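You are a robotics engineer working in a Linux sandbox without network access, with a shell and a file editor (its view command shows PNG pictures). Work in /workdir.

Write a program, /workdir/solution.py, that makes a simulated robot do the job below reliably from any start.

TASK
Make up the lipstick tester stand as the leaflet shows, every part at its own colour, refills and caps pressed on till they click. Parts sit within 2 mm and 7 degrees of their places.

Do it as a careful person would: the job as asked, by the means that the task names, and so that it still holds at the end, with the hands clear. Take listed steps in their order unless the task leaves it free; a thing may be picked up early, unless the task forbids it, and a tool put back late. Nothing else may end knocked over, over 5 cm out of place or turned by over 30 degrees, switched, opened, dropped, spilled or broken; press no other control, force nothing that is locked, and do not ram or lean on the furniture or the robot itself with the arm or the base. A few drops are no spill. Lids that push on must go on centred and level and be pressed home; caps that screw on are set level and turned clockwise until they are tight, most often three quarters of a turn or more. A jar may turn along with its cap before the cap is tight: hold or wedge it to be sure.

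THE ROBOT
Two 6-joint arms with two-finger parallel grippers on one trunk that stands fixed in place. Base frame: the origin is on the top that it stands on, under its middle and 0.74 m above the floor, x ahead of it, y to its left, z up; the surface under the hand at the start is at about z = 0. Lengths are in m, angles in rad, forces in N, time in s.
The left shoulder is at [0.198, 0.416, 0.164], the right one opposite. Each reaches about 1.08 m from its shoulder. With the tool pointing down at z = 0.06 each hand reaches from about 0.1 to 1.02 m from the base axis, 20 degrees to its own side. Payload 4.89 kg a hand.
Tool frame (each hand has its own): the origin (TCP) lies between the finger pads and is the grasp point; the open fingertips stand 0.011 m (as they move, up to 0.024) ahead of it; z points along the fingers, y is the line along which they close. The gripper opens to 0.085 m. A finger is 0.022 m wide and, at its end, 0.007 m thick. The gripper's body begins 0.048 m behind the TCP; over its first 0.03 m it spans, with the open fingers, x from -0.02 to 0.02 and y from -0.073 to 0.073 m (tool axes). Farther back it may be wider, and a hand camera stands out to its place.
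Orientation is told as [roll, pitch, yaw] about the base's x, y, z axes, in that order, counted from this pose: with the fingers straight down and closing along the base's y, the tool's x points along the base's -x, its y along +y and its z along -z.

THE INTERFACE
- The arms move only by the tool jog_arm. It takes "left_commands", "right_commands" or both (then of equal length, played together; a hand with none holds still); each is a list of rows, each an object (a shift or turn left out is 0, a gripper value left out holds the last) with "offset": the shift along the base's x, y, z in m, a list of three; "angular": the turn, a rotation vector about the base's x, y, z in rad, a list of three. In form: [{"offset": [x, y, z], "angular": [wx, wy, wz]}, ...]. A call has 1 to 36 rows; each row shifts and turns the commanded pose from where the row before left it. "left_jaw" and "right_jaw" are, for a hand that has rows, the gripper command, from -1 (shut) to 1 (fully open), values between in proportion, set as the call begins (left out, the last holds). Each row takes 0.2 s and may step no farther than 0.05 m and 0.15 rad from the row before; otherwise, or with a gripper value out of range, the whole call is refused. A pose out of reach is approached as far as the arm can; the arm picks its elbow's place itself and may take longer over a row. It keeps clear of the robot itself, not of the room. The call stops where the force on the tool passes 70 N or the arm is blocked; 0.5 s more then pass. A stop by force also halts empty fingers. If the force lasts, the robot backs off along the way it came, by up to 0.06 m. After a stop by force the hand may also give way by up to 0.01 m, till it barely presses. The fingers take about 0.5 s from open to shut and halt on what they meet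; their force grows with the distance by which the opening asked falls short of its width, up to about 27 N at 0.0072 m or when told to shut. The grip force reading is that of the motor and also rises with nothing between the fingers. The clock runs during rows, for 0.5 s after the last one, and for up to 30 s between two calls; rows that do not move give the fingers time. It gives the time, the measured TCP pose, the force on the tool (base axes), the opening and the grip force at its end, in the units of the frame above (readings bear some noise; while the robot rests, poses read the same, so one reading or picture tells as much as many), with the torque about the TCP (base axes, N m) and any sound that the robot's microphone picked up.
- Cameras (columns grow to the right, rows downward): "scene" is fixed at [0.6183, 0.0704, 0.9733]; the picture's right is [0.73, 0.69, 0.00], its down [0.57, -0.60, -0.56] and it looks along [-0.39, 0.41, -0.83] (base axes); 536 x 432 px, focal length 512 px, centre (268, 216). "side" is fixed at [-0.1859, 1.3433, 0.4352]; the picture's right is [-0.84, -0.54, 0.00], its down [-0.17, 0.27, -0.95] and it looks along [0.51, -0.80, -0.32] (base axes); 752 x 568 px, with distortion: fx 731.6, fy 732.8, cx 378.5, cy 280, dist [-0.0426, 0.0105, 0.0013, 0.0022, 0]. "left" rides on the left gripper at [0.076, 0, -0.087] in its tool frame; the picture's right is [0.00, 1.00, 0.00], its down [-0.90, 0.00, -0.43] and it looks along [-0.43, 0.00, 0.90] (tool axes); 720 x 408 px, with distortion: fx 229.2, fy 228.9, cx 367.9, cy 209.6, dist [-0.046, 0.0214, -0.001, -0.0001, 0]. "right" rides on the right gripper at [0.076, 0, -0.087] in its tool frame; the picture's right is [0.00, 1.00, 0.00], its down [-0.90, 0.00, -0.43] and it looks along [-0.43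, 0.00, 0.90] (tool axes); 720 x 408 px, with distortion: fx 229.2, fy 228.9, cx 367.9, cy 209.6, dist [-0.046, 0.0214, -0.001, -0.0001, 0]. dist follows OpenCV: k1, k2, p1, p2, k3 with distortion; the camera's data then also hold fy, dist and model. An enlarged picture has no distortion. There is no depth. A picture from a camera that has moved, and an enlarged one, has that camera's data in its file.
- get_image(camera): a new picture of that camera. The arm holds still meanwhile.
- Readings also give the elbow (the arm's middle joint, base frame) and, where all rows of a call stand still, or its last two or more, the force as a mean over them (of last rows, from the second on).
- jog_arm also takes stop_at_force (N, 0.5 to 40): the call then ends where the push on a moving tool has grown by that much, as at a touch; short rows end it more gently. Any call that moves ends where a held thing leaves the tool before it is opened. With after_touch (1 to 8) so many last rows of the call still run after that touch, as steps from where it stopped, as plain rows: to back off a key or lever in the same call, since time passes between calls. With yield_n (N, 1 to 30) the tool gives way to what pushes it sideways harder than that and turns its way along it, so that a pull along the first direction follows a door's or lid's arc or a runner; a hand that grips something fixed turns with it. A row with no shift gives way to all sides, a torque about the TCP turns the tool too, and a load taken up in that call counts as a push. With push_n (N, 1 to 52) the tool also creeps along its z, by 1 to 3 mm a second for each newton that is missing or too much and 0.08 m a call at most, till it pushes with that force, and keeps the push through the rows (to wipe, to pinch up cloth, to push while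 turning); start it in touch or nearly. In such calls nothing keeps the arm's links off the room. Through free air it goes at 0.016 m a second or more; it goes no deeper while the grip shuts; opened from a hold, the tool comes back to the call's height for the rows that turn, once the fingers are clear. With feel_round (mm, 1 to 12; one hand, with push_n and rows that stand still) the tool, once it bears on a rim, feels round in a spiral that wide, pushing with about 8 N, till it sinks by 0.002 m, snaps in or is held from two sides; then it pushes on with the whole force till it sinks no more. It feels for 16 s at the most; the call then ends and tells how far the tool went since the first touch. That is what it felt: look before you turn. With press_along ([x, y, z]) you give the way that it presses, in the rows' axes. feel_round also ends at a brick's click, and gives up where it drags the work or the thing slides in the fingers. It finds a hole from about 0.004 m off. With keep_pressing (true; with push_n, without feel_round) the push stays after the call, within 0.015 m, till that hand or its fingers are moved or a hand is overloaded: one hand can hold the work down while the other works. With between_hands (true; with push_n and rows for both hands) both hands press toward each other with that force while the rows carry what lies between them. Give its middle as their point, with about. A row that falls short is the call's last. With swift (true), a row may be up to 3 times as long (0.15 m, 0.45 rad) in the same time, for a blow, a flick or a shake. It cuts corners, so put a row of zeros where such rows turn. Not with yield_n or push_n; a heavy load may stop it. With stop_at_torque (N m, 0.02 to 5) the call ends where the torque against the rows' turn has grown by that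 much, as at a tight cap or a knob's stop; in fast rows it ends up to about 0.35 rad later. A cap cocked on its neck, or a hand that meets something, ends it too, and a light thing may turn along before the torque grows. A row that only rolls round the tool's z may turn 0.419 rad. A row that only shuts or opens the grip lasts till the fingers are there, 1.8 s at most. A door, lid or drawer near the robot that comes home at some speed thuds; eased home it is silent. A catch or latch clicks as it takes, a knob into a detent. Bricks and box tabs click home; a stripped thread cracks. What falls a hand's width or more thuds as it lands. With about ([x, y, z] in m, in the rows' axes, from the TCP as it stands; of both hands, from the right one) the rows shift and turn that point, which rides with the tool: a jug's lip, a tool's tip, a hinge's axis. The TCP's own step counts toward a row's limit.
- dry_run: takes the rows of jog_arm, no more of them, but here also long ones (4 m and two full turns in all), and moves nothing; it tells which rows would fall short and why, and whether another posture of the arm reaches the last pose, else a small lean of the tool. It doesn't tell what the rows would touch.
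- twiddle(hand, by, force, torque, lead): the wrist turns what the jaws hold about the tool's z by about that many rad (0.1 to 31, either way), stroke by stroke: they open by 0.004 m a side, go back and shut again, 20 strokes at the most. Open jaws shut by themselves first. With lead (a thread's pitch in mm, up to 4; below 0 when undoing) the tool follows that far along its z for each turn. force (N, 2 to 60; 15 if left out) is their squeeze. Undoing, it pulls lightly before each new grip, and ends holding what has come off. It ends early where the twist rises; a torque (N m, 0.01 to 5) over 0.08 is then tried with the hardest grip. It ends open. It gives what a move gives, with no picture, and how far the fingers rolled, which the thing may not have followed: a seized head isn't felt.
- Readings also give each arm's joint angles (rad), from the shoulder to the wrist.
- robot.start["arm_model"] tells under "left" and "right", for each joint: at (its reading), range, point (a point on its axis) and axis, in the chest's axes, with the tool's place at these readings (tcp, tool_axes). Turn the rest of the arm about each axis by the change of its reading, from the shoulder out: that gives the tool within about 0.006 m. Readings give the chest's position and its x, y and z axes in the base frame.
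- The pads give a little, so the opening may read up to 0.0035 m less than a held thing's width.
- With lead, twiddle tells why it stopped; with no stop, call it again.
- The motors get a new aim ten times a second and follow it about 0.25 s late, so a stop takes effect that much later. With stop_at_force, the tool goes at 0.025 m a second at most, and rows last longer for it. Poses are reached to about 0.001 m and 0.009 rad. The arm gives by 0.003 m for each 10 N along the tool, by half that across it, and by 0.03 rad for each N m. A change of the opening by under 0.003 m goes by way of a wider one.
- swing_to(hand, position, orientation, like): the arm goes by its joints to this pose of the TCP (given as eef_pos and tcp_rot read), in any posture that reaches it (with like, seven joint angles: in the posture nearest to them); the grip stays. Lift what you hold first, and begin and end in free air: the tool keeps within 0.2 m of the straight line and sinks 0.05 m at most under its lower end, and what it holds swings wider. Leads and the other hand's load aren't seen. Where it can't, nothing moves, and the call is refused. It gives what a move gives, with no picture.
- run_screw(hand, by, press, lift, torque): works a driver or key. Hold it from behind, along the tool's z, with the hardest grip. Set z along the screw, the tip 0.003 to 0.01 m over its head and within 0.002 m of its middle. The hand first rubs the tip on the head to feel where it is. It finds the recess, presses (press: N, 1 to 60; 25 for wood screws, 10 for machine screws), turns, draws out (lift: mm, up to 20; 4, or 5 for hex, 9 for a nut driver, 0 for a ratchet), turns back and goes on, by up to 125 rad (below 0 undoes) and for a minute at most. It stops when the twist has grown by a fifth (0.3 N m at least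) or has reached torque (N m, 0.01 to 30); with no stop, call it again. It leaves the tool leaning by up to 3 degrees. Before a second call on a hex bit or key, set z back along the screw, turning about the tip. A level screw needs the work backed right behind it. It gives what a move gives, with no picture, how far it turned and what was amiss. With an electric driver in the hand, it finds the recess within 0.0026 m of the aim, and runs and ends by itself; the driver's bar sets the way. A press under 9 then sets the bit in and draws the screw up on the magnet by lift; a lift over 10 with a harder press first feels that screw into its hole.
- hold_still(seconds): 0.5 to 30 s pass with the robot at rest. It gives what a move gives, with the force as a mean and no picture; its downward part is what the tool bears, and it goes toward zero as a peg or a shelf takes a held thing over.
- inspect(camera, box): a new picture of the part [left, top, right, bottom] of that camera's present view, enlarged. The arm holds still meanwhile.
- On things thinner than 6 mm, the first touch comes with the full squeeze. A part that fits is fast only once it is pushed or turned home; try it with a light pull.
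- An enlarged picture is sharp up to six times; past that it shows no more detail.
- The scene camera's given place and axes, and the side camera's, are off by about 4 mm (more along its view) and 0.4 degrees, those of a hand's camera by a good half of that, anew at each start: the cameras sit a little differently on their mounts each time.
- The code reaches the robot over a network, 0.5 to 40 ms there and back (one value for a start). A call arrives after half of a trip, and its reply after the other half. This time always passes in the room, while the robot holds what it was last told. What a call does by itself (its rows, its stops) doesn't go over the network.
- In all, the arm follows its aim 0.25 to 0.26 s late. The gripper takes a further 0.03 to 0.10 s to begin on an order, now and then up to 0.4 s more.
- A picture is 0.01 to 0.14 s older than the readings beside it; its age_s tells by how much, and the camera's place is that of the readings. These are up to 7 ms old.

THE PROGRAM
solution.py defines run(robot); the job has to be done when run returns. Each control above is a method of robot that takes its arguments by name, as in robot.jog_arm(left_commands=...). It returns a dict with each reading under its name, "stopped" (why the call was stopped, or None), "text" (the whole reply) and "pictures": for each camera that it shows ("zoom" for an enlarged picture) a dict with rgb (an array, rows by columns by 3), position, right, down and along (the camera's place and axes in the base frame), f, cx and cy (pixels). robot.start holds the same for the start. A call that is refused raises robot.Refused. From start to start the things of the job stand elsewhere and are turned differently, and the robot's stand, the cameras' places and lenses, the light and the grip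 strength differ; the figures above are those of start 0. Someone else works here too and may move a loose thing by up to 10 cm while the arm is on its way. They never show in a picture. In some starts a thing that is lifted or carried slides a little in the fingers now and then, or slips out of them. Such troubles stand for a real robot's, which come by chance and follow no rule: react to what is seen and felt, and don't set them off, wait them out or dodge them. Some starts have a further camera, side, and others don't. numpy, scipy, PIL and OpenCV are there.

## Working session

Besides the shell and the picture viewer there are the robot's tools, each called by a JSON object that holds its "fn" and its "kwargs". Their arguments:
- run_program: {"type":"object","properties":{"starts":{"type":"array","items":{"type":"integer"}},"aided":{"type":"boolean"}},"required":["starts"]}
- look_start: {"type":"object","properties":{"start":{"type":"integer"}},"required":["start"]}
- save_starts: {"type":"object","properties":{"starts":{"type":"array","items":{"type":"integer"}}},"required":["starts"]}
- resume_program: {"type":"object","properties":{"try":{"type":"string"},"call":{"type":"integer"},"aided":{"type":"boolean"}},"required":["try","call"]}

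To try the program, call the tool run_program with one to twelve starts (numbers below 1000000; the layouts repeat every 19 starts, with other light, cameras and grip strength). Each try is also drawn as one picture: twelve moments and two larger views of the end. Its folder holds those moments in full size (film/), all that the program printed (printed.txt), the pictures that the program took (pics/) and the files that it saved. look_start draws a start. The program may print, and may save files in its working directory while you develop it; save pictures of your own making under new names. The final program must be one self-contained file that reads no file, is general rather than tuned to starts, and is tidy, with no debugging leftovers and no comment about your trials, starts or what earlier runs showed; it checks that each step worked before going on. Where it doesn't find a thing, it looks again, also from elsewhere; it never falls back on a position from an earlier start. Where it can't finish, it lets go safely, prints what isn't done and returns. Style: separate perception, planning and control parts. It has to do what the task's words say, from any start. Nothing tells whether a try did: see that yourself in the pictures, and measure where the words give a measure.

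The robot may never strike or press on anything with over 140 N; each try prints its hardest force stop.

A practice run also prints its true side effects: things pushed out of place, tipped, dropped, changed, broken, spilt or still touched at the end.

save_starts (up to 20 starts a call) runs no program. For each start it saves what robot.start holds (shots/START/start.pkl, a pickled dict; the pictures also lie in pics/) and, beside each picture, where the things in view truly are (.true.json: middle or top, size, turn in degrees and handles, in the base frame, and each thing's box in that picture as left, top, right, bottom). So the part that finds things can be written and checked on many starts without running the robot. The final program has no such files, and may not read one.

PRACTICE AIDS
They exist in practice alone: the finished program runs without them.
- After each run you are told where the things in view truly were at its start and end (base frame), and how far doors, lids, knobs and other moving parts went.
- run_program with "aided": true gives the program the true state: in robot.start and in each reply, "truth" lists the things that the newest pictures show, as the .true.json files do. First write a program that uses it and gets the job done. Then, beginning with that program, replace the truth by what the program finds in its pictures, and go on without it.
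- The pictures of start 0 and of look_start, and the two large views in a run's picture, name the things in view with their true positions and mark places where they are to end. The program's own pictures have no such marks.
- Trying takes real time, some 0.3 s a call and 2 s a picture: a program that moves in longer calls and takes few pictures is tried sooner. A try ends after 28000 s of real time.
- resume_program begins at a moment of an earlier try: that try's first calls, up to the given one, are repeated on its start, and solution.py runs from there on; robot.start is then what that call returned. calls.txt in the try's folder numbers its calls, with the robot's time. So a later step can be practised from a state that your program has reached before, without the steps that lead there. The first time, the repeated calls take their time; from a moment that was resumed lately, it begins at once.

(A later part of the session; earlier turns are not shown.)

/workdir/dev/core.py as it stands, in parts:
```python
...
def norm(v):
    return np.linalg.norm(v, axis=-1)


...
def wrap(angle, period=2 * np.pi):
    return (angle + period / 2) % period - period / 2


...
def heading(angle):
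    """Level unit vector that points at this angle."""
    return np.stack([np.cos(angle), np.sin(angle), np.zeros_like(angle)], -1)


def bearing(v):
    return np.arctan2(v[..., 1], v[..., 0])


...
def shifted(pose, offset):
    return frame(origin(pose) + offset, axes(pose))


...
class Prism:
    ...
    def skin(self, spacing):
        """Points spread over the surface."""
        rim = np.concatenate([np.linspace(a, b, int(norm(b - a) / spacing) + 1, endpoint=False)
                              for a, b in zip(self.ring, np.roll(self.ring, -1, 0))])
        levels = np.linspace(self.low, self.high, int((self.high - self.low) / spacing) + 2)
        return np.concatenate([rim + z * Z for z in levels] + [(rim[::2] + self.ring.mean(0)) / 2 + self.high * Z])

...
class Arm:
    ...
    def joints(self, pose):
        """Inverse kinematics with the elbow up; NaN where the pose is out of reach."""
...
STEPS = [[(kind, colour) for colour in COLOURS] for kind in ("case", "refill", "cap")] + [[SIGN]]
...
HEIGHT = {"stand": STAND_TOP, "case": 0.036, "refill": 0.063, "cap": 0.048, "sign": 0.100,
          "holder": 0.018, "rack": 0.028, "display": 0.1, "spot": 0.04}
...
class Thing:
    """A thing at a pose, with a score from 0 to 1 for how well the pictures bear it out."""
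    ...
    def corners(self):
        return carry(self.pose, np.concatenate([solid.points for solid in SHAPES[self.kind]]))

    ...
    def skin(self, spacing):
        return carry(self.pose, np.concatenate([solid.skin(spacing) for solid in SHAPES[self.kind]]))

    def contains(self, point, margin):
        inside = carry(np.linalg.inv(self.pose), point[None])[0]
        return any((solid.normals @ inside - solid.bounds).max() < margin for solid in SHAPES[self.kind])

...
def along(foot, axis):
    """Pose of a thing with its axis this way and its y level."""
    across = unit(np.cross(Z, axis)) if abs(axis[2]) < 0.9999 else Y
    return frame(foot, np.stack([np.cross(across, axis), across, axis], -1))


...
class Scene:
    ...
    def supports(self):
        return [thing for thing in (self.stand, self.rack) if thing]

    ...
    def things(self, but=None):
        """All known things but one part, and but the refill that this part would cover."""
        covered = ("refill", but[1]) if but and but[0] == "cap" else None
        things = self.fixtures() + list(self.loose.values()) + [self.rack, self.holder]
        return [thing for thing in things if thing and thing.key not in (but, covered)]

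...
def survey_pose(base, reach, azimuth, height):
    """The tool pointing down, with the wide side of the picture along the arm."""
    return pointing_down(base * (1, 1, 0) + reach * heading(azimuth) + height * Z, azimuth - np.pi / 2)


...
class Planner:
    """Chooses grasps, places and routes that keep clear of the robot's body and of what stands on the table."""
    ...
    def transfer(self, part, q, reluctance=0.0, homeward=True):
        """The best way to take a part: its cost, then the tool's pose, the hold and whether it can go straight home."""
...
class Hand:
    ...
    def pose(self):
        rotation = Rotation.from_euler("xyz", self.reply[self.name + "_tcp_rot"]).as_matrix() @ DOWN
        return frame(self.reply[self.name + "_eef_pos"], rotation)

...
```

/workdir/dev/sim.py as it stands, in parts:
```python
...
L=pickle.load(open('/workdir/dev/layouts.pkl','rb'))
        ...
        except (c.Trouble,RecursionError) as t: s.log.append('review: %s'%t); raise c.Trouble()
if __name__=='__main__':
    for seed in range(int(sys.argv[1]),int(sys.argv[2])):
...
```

```bash
cd /workdir/dev && OMP_NUM_THREADS=1 python3 simdraw.py 212,218,223,270,296,142 | sed 's/np.float64//g'
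```

```text
212 [(('refill', 'purple'), (0.139), 97)] [0.188 0.212 0.241 0.276]
218 [(('refill', 'orange'), (0.104), 97), (('refill', 'purple'), (0.143), 0)] [0.238 0.284 0.33  0.376]
223 [(('cap', 'pink'), (0.145), 0), (('case', 'orange'), (0.128), 0)] [0.228 0.274 0.32  0.366]
270 [(('case', 'purple'), (0.149), 0), (('refill', 'red'), (0.133), 0), (('refill', 'purple'), (0.126), 97)] [0.328 0.299 0.275 0.257]
296 [(('refill', 'orange'), (0.148), 0)] [0.192 0.213 0.241 0.273]
142 [(('case', 'purple'), (0.144), 0), (('refill', 'purple'), (0.113), 97)] [0.259 0.245 0.24  0.243]
```

View /workdir/v/a.png

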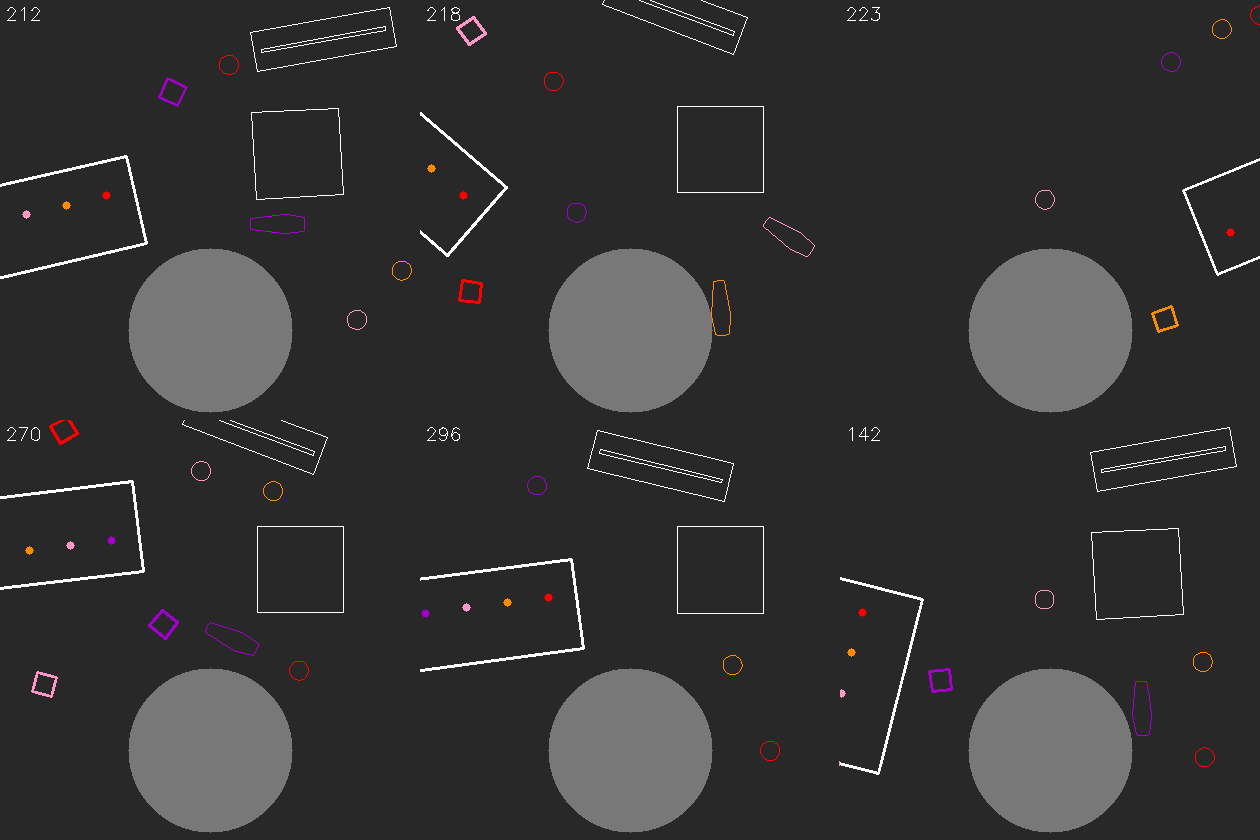

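```bash
cd /workdir/dev && cat > w8.py <<'EOF'
from sim import *
def lying(kind,p,yaw):
    tl=c.FLAT_REFILL if kind=='refill' else np.pi/2
    ax=np.sin(tl)*c.heading(yaw)+np.cos(tl)*c.Z; t=c.Thing(kind,'orange',c.along(p-c.HEIGHT[kind]/2*ax,ax),0.9); return replace(t,pose=c.shifted(t.pose,-t.corners[:,2].min()*c.Z))
def case(seed):
    g=np.random.default_rng(seed); k=int(g.choice([x for x in L if x not in(1,5)])); sc,arm,others=L[k]; sc=copy.deepcopy(sc); b=arm.base*(1,1,0)
    sc.seated={*c.STEPS[0]}|{('refill',x) for x in c.COLOURS if x!='orange'}; sc.loose={k:v for k,v in sc.loose.items() if k[0] in('cap','sign')}
    F=np.concatenate([t.skin(0.005) for t in sc.things()])
    while True:
        r,a,y=g.uniform(.105,.19),np.radians(g.uniform(-105,105)),g.uniform(-np.pi,np.pi); t=lying('refill',b+r*c.heading(a),y); S=t.skin(0.005)
        if np.linalg.norm((S-b)[:,:2],axis=1).min()>0.09 and np.linalg.norm(S[:,None,:2]-F[None,:,:2],axis=2).min()>0.004 and not any(s.contains(t.middle,0) for s in sc.supports()): break
    sc.loose[t.key]=t; return k,sc,arm,others,t,(r,a,y)
if __name__=='__main__':
  for seed in range(int(sys.argv[1]),int(sys.argv[2])):
    k,sc,arm,others,t,(r,a,y)=case(seed)
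    cost,plan=c.Planner(arm,others,sc,t.key).transfer(t,arm.joints(c.survey_pose(arm.base,0.4,0.3,0.3)))
    print(seed,'L%d r %.3f a %.0f rel %.0f'%(k,r,np.degrees(a),np.degrees(c.wrap(y-a))),'FAIL' if plan is None else 'ok %.0f %d %s'%(cost,plan[1].lean,plan[2]),flush=True)
EOF
export OMP_NUM_THREADS=1; (timeout 500 python3 w8.py 0 150 > s0.txt 2>&1 & timeout 500 python3 w8.py 150 300 > s1.txt 2>&1; wait); cat s0.txt s1.txt | grep FAIL | sort -k4 | cut -d' ' -f1-8 | paste - - - ; cat s0.txt s1.txt | wc -l;  cat s0.txt s1.txt | grep -c True; python3 - <<'EOF'
from sim import *
for k,(sc,arm,o) in sorted(L.items()):
    for p in sc.loose.values():
        if p.tilt>0.2: v=p.middle-arm.base; print(k,p.key,'r %.3f a %.0f rel %.0f tilt %.0f'%(np.linalg.norm(v[:2]),np.degrees(c.bearing(v)),np.degrees(c.wrap(c.bearing(p.pose[:3,2])-c.bearing(v))),np.degrees(p.tilt)))
EOF
```

```text
156 L13 r 0.105 a -85 rel -69	70 L6 r 0.106 a -33 rel -86	60 L15 r 0.107 a -94 rel -90
163 L2 r 0.107 a 14 rel 93	276 L6 r 0.108 a 42 rel 115	83 L8 r 0.109 a 27 rel -96
76 L4 r 0.112 a -40 rel 62	114 L15 r 0.117 a -14 rel 87	181 L7 r 0.155 a -11 rel 47
298 L3 r 0.158 a -9 rel 165	292 L13 r 0.165 a 49 rel 76	130 L8 r 0.169 a -9 rel -167
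50 L9 r 0.176 a 10 rel 160	293 L14 r 0.177 a -42 rel -53	183 L13 r 0.182 a 40 rel 169
118 L0 r 0.185 a -47 rel -56		
300
70
0 ('refill', 'orange') r 0.152 a -93 rel -29 tilt 97
6 ('refill', 'orange') r 0.151 a -29 rel -36 tilt 97
8 ('refill', 'orange') r 0.183 a -57 rel 9 tilt 97
10 ('refill', 'orange') r 0.160 a -41 rel 1 tilt 97
12 ('refill', 'purple') r 0.286 a -15 rel 9 tilt 52
18 ('refill', 'orange') r 0.134 a 98 rel 9 tilt 97
```

```bash
cd /workdir && ls && wc -l src/* && cat build.sh && python3 dev/lint.py | tail -20
```

```text
build.sh
col1.py
col2.py
col3.py
col4.py
dev
e1.py
e2.py
exp_head.py
geo1.py
geo2.py
hm.py
hm2.py
kin0.py
kin_core.py
mont.py
obs.pkl
pics
runs
shots
solution.py
src
src_v1
src_v2
start0
t1.py
v
   286 src/a_base.py
   117 src/b_things.py
   365 src/c_see.py
   332 src/d_fine.py
   411 src/e_map.py
   493 src/f_plan.py
   137 src/g_hand.py
   486 src/h_job.py
  2627 total
cd /workdir; cat src/*.py > dev/core.py
if [ "$1" = rec ]; then cat dev/core.py dev/rec.py $2 > solution.py; fi
if [ "$1" = final ]; then python3 dev/wrap.py dev/core.py solution.py; fi
unused top ['run']
16 long lines; max 146
```

```bash
cd /workdir && cat src/a_base.py src/b_things.py
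```

```text
"""Makes up the lipstick tester stand: four cases, four refills, four caps and the header sign.

The file has four parts: the model of the robot and the job, perception, planning and control.
"""
import contextlib
import copy
import functools
import itertools
from collections import Counter
from dataclasses import dataclass, field, replace

import cv2
import numpy as np
from scipy import ndimage
from scipy.optimize import linear_sum_assignment
from scipy.spatial.transform import Rotation

# ======================================================================================
# Model: geometry, the robot and the things of the job
# ======================================================================================

X, Y, Z = np.eye(3)
DOWN = np.diag([-1.0, 1.0, -1.0])


def turn(vector):
    """Rotation matrix of a rotation vector."""
    return Rotation.from_rotvec(vector).as_matrix()


def rotvec(matrix):
    return Rotation.from_matrix(matrix).as_rotvec()


def norm(v):
    return np.linalg.norm(v, axis=-1)


def unit(v):
    return v / np.maximum(norm(v), 1e-12)[..., None]


def dot(a, b):
    return (a * b).sum(-1)


def wrap(angle, period=2 * np.pi):
    return (angle + period / 2) % period - period / 2


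def combinations(*values):
    """Flat arrays that together run through all combinations of some values."""
    return [a.ravel() for a in np.meshgrid(*values)]


def heading(angle):
    """Level unit vector that points at this angle."""
    return np.stack([np.cos(angle), np.sin(angle), np.zeros_like(angle)], -1)


def bearing(v):
    return np.arctan2(v[..., 1], v[..., 0])


def frame(position=(0, 0, 0), rotation=np.eye(3)):
    """Poses are 4 x 4 matrices; most functions also take stacks of them."""
    position, rotation = np.asarray(position, float), np.asarray(rotation, float)
    pose = np.zeros(np.broadcast_shapes(position.shape[:-1], rotation.shape[:-2]) + (4, 4))
    pose[..., :3, :3], pose[..., :3, 3], pose[..., 3, 3] = rotation, position, 1
    return pose


def origin(pose):
    return pose[..., :3, 3]


def axes(pose):
    return pose[..., :3, :3]


def shifted(pose, offset):
    return frame(origin(pose) + offset, axes(pose))


def carry(pose, points):
    """Points (n x 3) given in the frame of a pose, in the base frame."""
    return points @ np.swapaxes(axes(pose), -1, -2) + origin(pose)[..., None, :]


def between(a, b, count):
    """Poses on the straight way from a (left out) to b."""
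    steps = np.arange(1, count + 1)[:, None] / count
    return frame(origin(a) + steps * (origin(b) - origin(a)), turn(steps * rotvec(axes(b) @ axes(a).T)) @ axes(a))


def segment_distance(points, a, b):
    share = np.clip(dot(points - a, b - a) / dot(b - a, b - a), 0, 1)
    return norm(points - a - share[..., None] * (b - a))


def pointing_down(position, yaw):
    """Tool pose with the fingers straight down and the camera looking toward this heading."""
    return frame(position, turn(np.multiply.outer(yaw, Z)) @ DOWN)


def square(half_x, half_y, x=0.0, y=0.0):
    return np.array([(x + a * half_x, y + b * half_y, 0) for a, b in ((1, 1), (-1, 1), (-1, -1), (1, -1))])


def circle(radius, corners=32):
    return radius * heading(np.arange(corners) * 2 * np.pi / corners)


class Prism:
    """A convex ring drawn up along z, with the paint of its side and of its ends."""

    def __init__(self, ring, low, high, side=None, ends=None):
        self.ring, self.low, self.high, self.side, self.ends = ring, low, high, side, ends
        self.points = np.concatenate([ring + low * Z, ring + high * Z])
        self.outward = unit(np.cross(np.roll(ring, -1, 0) - ring, Z))
        self.normals, self.bounds = np.r_[self.outward, [-Z, Z]], np.r_[dot(self.outward, ring), -low, high]

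    def skin(self, spacing):
        """Points spread over the surface."""
        rim = np.concatenate([np.linspace(a, b, int(norm(b - a) / spacing) + 1, endpoint=False)
                              for a, b in zip(self.ring, np.roll(self.ring, -1, 0))])
        levels = np.linspace(self.low, self.high, int((self.high - self.low) / spacing) + 2)
        return np.concatenate([rim + z * Z for z in levels] + [(rim[::2] + self.ring.mean(0)) / 2 + self.high * Z])

    def hides(self, eye, points, margin):
        """Whether the solid, grown by a margin, stands between the eye and each point."""
        start, end = self.normals @ eye - self.bounds - margin, points @ self.normals.T - self.bounds - margin
        share = start / np.where(start == end, 1e-12, start - end)
        enter = np.where(start > 0, np.where(end < 0, share, 2), 0).max(1)
        leave = np.where(end > 0, np.where(start < 0, share, -1), 1).min(1)
        return enter < leave

    def edges(self, eye):
        """The edges that face the eye, each as its start, its end and a direction into the painted face (or 0)."""
        ring, ahead = self.ring, np.roll(self.ring, -1, 0)
        facing = (dot(eye - ring, self.outward) > 0) & bool(self.side)
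        found = []
        for level, up in ((self.high, 1), (self.low, -1)):
            end_seen = bool(self.ends) and up * (eye[2] - level) > 0
            for k in np.flatnonzero(facing | end_seen):
                inward = 0 * Z if facing[k] and end_seen else -up * Z if facing[k] else -self.outward[k]
                found.append((ring[k] + level * Z, ahead[k] + level * Z, inward))
        for k in np.flatnonzero(facing != np.roll(facing, 1)):
            found.append((ring[k] + self.low * Z, ring[k] + self.high * Z, unit(ring.mean(0) - ring[k])))
        return np.array(found).reshape(-1, 3, 3)


class Plate(Prism):
    """A ring in x and z drawn out along y; it only serves to give edges."""

    def edges(self, eye):
        return super().edges(eye[[0, 2, 1]])[..., [0, 2, 1]]


FULL_OPENING = 0.085
PAD_HALF_WIDTH = 0.011
CAMERA_EYE = np.array([0.076, 0, -0.087])


def tip_reach(opening):
    """How far the fingertips stand ahead of the TCP."""
    return np.sqrt(0.0571 ** 2 - (opening / 2 - 0.0049) ** 2) - 0.0329 + 0.0094 * opening


def hand_solids(opening):
    """The camera, the gripper's body and its fingers in the tool frame."""
    tip, half = tip_reach(opening), opening / 2
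    solids = [Prism(square(0.016, 0.014, 0.082), -0.118, -0.083), Prism(circle(0.040, 12), -0.16, -0.078),
              Prism(square(0.015, 0.069), -0.092, -0.078), Prism(square(0.0105, 0.02, -0.0455), -0.12, -0.085),
              Prism(square(0.02, 0.02), -0.078, -0.06)]
    for side in (-1, 1):
        for width, inner, outer, back, front in ((0.011, half, half + 0.008, tip - 0.010, tip),
                                                 (0.011, half, half + 0.015, tip - 0.036, tip - 0.010),
                                                 (0.018, half + 0.004, half + 0.030, tip - 0.052, tip - 0.036),
                                                 (0.020, 0.004, min(0.073, half + 0.05), -0.078, tip - 0.060)):
            solids.append(Prism(square(width, (outer - inner) / 2, 0, side * (outer + inner) / 2), back, front))
    return solids


class Arm:
    """Kinematics of one arm, and how far its hand keeps from the robot's own body."""

    JOINTS = [0, 1, 3, 4, 5, 6]

    def __init__(self, name, start):
        model, chest = start["arm_model"][name], np.array(start["chest position"])
        points = np.array(model["point"])[self.JOINTS] + chest
        spins = np.array(model["axis"])[self.JOINTS]
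        self.limits = np.array(model["range"])[self.JOINTS]
        self.sense, self.base = np.sign(spins[0, 2]), points[0]
        side = self.sense * spins[1]
        self.shoulder_out, self.elbow_out, self.wrist_out = (points[[1, 2, 4]] - points[0]) @ side
        self.upper, self.fore = (norm(v - (v @ side) * side) for v in np.diff(points[1:4], axis=0))
        to_tool = np.array(model["tcp"]) + chest - points[4]
        self.wrist, self.tool = abs(to_tool @ spins[4]), to_tool @ np.array(model["tool_axes"])[2]

    def joints(self, pose):
        """Inverse kinematics with the elbow up; NaN where the pose is out of reach."""
        ahead = pose[..., :3, 2]
        flange = origin(pose) - self.tool * ahead - self.base
        with np.errstate(invalid="ignore"):
            swing = bearing(flange) - self.sense * np.arcsin(self.wrist_out / norm(flange[..., :2]))
            out, across = heading(swing), heading(swing + np.pi / 2)
            link = unit(np.cross(ahead, across))
            wrist = flange - self.wrist * link
            far, high = dot(wrist, out), wrist[..., 2]
            elbow = np.arccos((far ** 2 + high ** 2 - self.upper ** 2 - self.fore ** 2) / (2 * self.upper * self.fore))
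        lift = np.arctan2(far, high) - np.arctan2(self.fore * np.sin(elbow), self.upper + self.fore * np.cos(elbow))
        pitch = wrap(lift + elbow - np.arctan2(-link[..., 2], dot(link, out)) - 1.8) + 1.8
        lean = wrap(np.pi / 2 - np.arctan2(self.sense * dot(ahead, across), dot(ahead, np.cross(across, link))))
        back = -pose[..., :3, 0]
        roll = -self.sense * np.arctan2(dot(back, np.cross(link, ahead)), dot(back, link))
        return np.stack([self.sense * wrap(swing), lift, elbow, pitch, lean, roll], -1)

    def links(self, q):
        """Forward kinematics: the tool's pose and the corner points of the arm."""
        swing = self.sense * q[..., 0]
        out, across = heading(swing), heading(swing + np.pi / 2)
        side = self.sense * across
        lift, lean, roll = q[..., 1:2], q[..., 4:5] - np.pi / 2, -self.sense * q[..., 5:6]
        bend = lift + q[..., 2:3]
        pitch = bend - q[..., 3:4]
        upper = self.upper * (np.cos(lift) * Z + np.sin(lift) * out)
        elbow = self.base + self.elbow_out * side + upper
        wrist1 = elbow + self.fore * (np.cos(bend) * Z + np.sin(bend) * out)
        wrist2 = wrist1 + (self.wrist_out - self.elbow_out) * side
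        link = np.cos(pitch) * out - np.sin(pitch) * Z
        ahead = np.cos(lean) * np.cross(across, link) - np.sin(lean) * side
        first = -np.cos(roll) * link - np.sin(roll) * np.cross(link, ahead)
        flange = wrist2 + self.wrist * link
        pose = frame(flange + self.tool * ahead, np.stack([first, np.cross(ahead, first), ahead], -1))
        return dict(pose=pose, side=side, shoulder=self.base + self.shoulder_out * side, upper=upper,
                    elbow=elbow, wrist1=wrist1, wrist2=wrist2, flange=flange)

    def capsules(self, q):
        """The arm as capsules (end, end, radius), from its foot to the hand's body."""
        k = self.links(q)
        base, shoulder, side = self.base + 0 * k["side"], k["shoulder"], k["side"]
        foot = base * (1, 1, 0)
        return [(foot - 0.01 * Z, foot + 0.044 * Z, 0.092),
                (foot + 0.063 * Z, base + 0.02 * Z, 0.0863),
                (shoulder - 0.1 * side, shoulder + 0.02 * side, 0.0687),
                (shoulder, shoulder + 0.4 * k["upper"], 0.089),
                (shoulder, shoulder + k["upper"], 0.07),
                (shoulder + k["upper"], k["elbow"], 0.07),
                (k["elbow"], k["wrist1"], 0.055),
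                (k["wrist1"] - 0.02 * side, k["wrist2"], 0.055),
                (k["wrist2"], k["flange"], 0.055),
                (k["flange"], origin(k["pose"]) - 0.03 * k["pose"][..., :3, 2], 0.08)]

    def shoulder_gap(self, q, points):
        """Least gap from the shoulder, with the bulge of its housing, and from the upper arm to some points."""
        housing, bulge, upper = (segment_distance(points, a[..., None, :], b[..., None, :]) - r for a, b, r in self.capsules(q)[2:5])
        bulge = np.maximum(bulge + 0.005, self.base[2] - 0.07 - points[..., 2])
        return np.min([housing, bulge, upper], (0, -1), initial=1)

    def clearance(self, q, opening, others=()):
        """Least gap from the hand and wrist to the rest of the arm and to other capsules; -1 beyond the joints' range."""
        k = self.links(q)
        tip, half = tip_reach(opening), opening / 2
        balls = [(0.0788, 0, -0.1052, 0.0201)] + [(0, 0, z, 0.0551) for z in (-0.1, -0.14, -0.18, -0.22)]
        for s in (-1, 1):
            balls += [(0, s * (half - 0.0028), tip + 0.0035, 0.0024), (0, s * (half + 0.0024), tip - 0.0161, 0.0135),
                      (0, s * (half + 0.0134), tip - 0.0579, 0.0221), (0, s * 0.0398, -0.0797, 0.0289)]
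        balls = np.array(balls)
        link = unit(k["flange"] - k["wrist2"])
        wrist = [k["wrist2"] + d * link for d in (-0.02, 0.02, 0.06, 0.1)]
        wrist += [k["wrist1"] + d * k["side"] for d in (-0.02, 0.03, 0.08)]
        centres = np.concatenate([carry(k["pose"], balls[:, :3]), np.stack(wrist, -2)], -2)
        radii = np.r_[balls[:, 3], [0.0337] * 4, [0.0527] * 3]
        gaps = [(segment_distance(centres, a[..., None, :], b[..., None, :]) - radii).min(-1) - r
                for a, b, r in self.capsules(q)[:4] + list(others)]
        elbow, wrist1 = (k[end][..., None, :] + 0.03 * k["side"][..., None, :] for end in ("elbow", "wrist1"))
        gaps.append((segment_distance(centres[..., 5:13, :], elbow, wrist1) - radii[5:13]).min(-1) - 0.084)
        forearm = np.stack([k["elbow"] + d * (k["wrist1"] - k["elbow"]) for d in np.linspace(0, 1, 7)], -2)
        gaps += [segment_distance(forearm, a, b).min(-1) - r - 0.05 for a, b, r in others]
        within = ((q > self.limits[:, 0] + 0.04) & (q < self.limits[:, 1] - 0.04)).all(-1) & (q[..., 2] > 0.3)
        return np.where(within, np.min(gaps, 0), -1.0)


TRUNK = [(0.0 * Z, 0.2 * Z - 0.03 * X, 0.07), (0.2 * Z - 0.045 * X, 0.8 * Z - 0.225 * X, 0.055)]


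COLOURS = ("red", "orange", "pink", "purple")
SIGN = ("sign", "")
STEPS = [[(kind, colour) for colour in COLOURS] for kind in ("case", "refill", "cap")] + [[SIGN]]

# In the stand's frame: the wells' spacing, and the rows of the swatches, the wells and the sign's slot.
PITCH, SWATCH_Y, WELL_Y, SLOT_Y = 0.046, -0.038, -0.012, 0.036
STAND_TOP, WELL_FLOOR = 0.026, 0.012

# "display" is the stand with all that is in it, and "spot" a place to be looked at.
HEIGHT = {"stand": STAND_TOP, "case": 0.036, "refill": 0.063, "cap": 0.048, "sign": 0.100,
          "holder": 0.018, "rack": 0.028, "display": 0.1, "spot": 0.04}
WIDTH = {"case": 0.022, "refill": 0.016, "cap": 0.021, "sign": 0.004}

# The height of a part's foot when it is home, and as it enters its seat.
SEAT = {"case": WELL_FLOOR, "refill": 0.028, "cap": 0.050, "sign": WELL_FLOOR}
MOUTH = {"case": STAND_TOP, "refill": 0.048, "cap": 0.092, "sign": STAND_TOP}

# How loose parts rest: the sign in its holder, a refill in its rack, and the tilt of a refill that lies on its collar.
SIGN_FOOT, RACK_FLOOR = 0.005, 0.008
FLAT_REFILL = np.radians(97)


def slot_x(index):
    return (index - 1.5) * PITCH


# The things as convex solids, from the foot up. A thing's frame lies in the middle of its foot.
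SHAPES = {
    "case": [Prism(square(0.011, 0.011), 0, 0.036, "colour", "colour")],
    "refill": [Prism(circle(0.0075), 0, 0.020, "gold", "gold"), Prism(circle(0.0105), 0.020, 0.022, "gold", "gold"),
               Prism(circle(0.008), 0.022, 0.041, "gold", "gold"), Prism(circle(0.0061), 0.041, 0.059, "colour")],
    "cap": [Prism(circle(0.0105), 0, 0.044, "clear"), Prism(circle(0.0097), 0.044, 0.048, "colour")],
    "sign": [Prism(square(0.070, 0.002), 0, 0.100, "pale", "pale")],
    "holder": [Prism(square(0.078, 0.022), 0, 0.018, "brown", "brown")],
    "rack": [Prism(square(0.048, 0.048), 0, 0.028, "pale", "pale")],
    "stand": [Prism(square(0.100, 0.050), 0, STAND_TOP, "clear", "clear")],
    "display": [Prism(square(0.100, 0.050), 0, 0.1)],
    "spot": [Prism(circle(0.06, 8), 0, 0.04)],
}

# The sign's outline: a square foot and two round upper corners.
SIGN_RING = np.concatenate([[(-0.07, 0, 0), (0.07, 0, 0)],
                            circle(0.01, 24)[:7] + (0.06, 0.09, 0), circle(0.01, 24)[6:13] + (-0.06, 0.09, 0)])

# The solids and painted faces whose edges show sharply in a close picture.
OUTLINES = {
    "case": [Prism(square(0.011, 0.011), 0.0004, 0.0348, "colour", "colour")],
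    "refill": [Prism(circle(0.0076), 0.0015, 0.020, "gold", "gold"), *SHAPES["refill"][1:3], Prism(circle(0.0061), 0.0425, 0.059, "colour")],
    "cap": [Prism(circle(0.0106), -0.0003, 0.0406, "clear"), Prism(circle(0.0107), 0.0406, 0.0455, "colour"),
            Prism(circle(0.0091), 0.048, 0.048, None, "colour")],
    "upturned cap": [Prism(circle(0.0106), -0.0003, 0.0406, "plain", "plain")],
    "sign": [Plate(SIGN_RING, -0.002, 0.002, "plain", "plain")],
    "rack": SHAPES["rack"],
    "stand": [Prism(square(0.012, 0.007, slot_x(k), SWATCH_Y), STAND_TOP, STAND_TOP, None, "any") for k in range(4)]
             + [Prism(square(0.100, 0.050), STAND_TOP, STAND_TOP, None, "clear")],
}


@dataclass(eq=False)
class Thing:
    """A thing at a pose, with a score from 0 to 1 for how well the pictures bear it out."""
    kind: str
    colour: str
    pose: np.ndarray
    score: float = 0.0

    @property
    def key(self):
        return self.kind, self.colour

    @property
    def middle(self):
        return origin(self.pose) + self.pose[:3, 2] * HEIGHT[self.kind] / 2

    @property
    def tilt(self):
        return np.arccos(np.clip(self.pose[2, 2], -1, 1))

    @property
    def outlines(self):
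        return OUTLINES["upturned cap" if self.kind == "cap" and self.tilt > 2.8 else self.kind]

    @property
    def corners(self):
        return carry(self.pose, np.concatenate([solid.points for solid in SHAPES[self.kind]]))

    @property
    def ends(self):
        return origin(self.pose), 2 * self.middle - origin(self.pose)

    def skin(self, spacing):
        return carry(self.pose, np.concatenate([solid.skin(spacing) for solid in SHAPES[self.kind]]))

    def contains(self, point, margin):
        inside = carry(np.linalg.inv(self.pose), point[None])[0]
        return any((solid.normals @ inside - solid.bounds).max() < margin for solid in SHAPES[self.kind])

    def hides(self, eye, points, margin):
        inside = carry(np.linalg.inv(self.pose), np.r_[eye[None], points])
        return np.any([solid.hides(inside[0], inside[1:], margin) for solid in SHAPES[self.kind]], 0)


def standing(position, yaw=0.0):
    return frame(position, turn(np.multiply.outer(yaw, Z)))


def flat_sign(middle, yaw):
    """Pose of the sign as it lies on the table with its top toward this heading."""
    return standing(middle * (1, 1, 0), yaw) @ frame((-HEIGHT["sign"] / 2, 0, WIDTH["sign"] / 2), np.array([Y, Z, X]).T)


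def along(foot, axis):
    """Pose of a thing with its axis this way and its y level."""
    across = unit(np.cross(Z, axis)) if abs(axis[2]) < 0.9999 else Y
    return frame(foot, np.stack([np.cross(across, axis), across, axis], -1))
```

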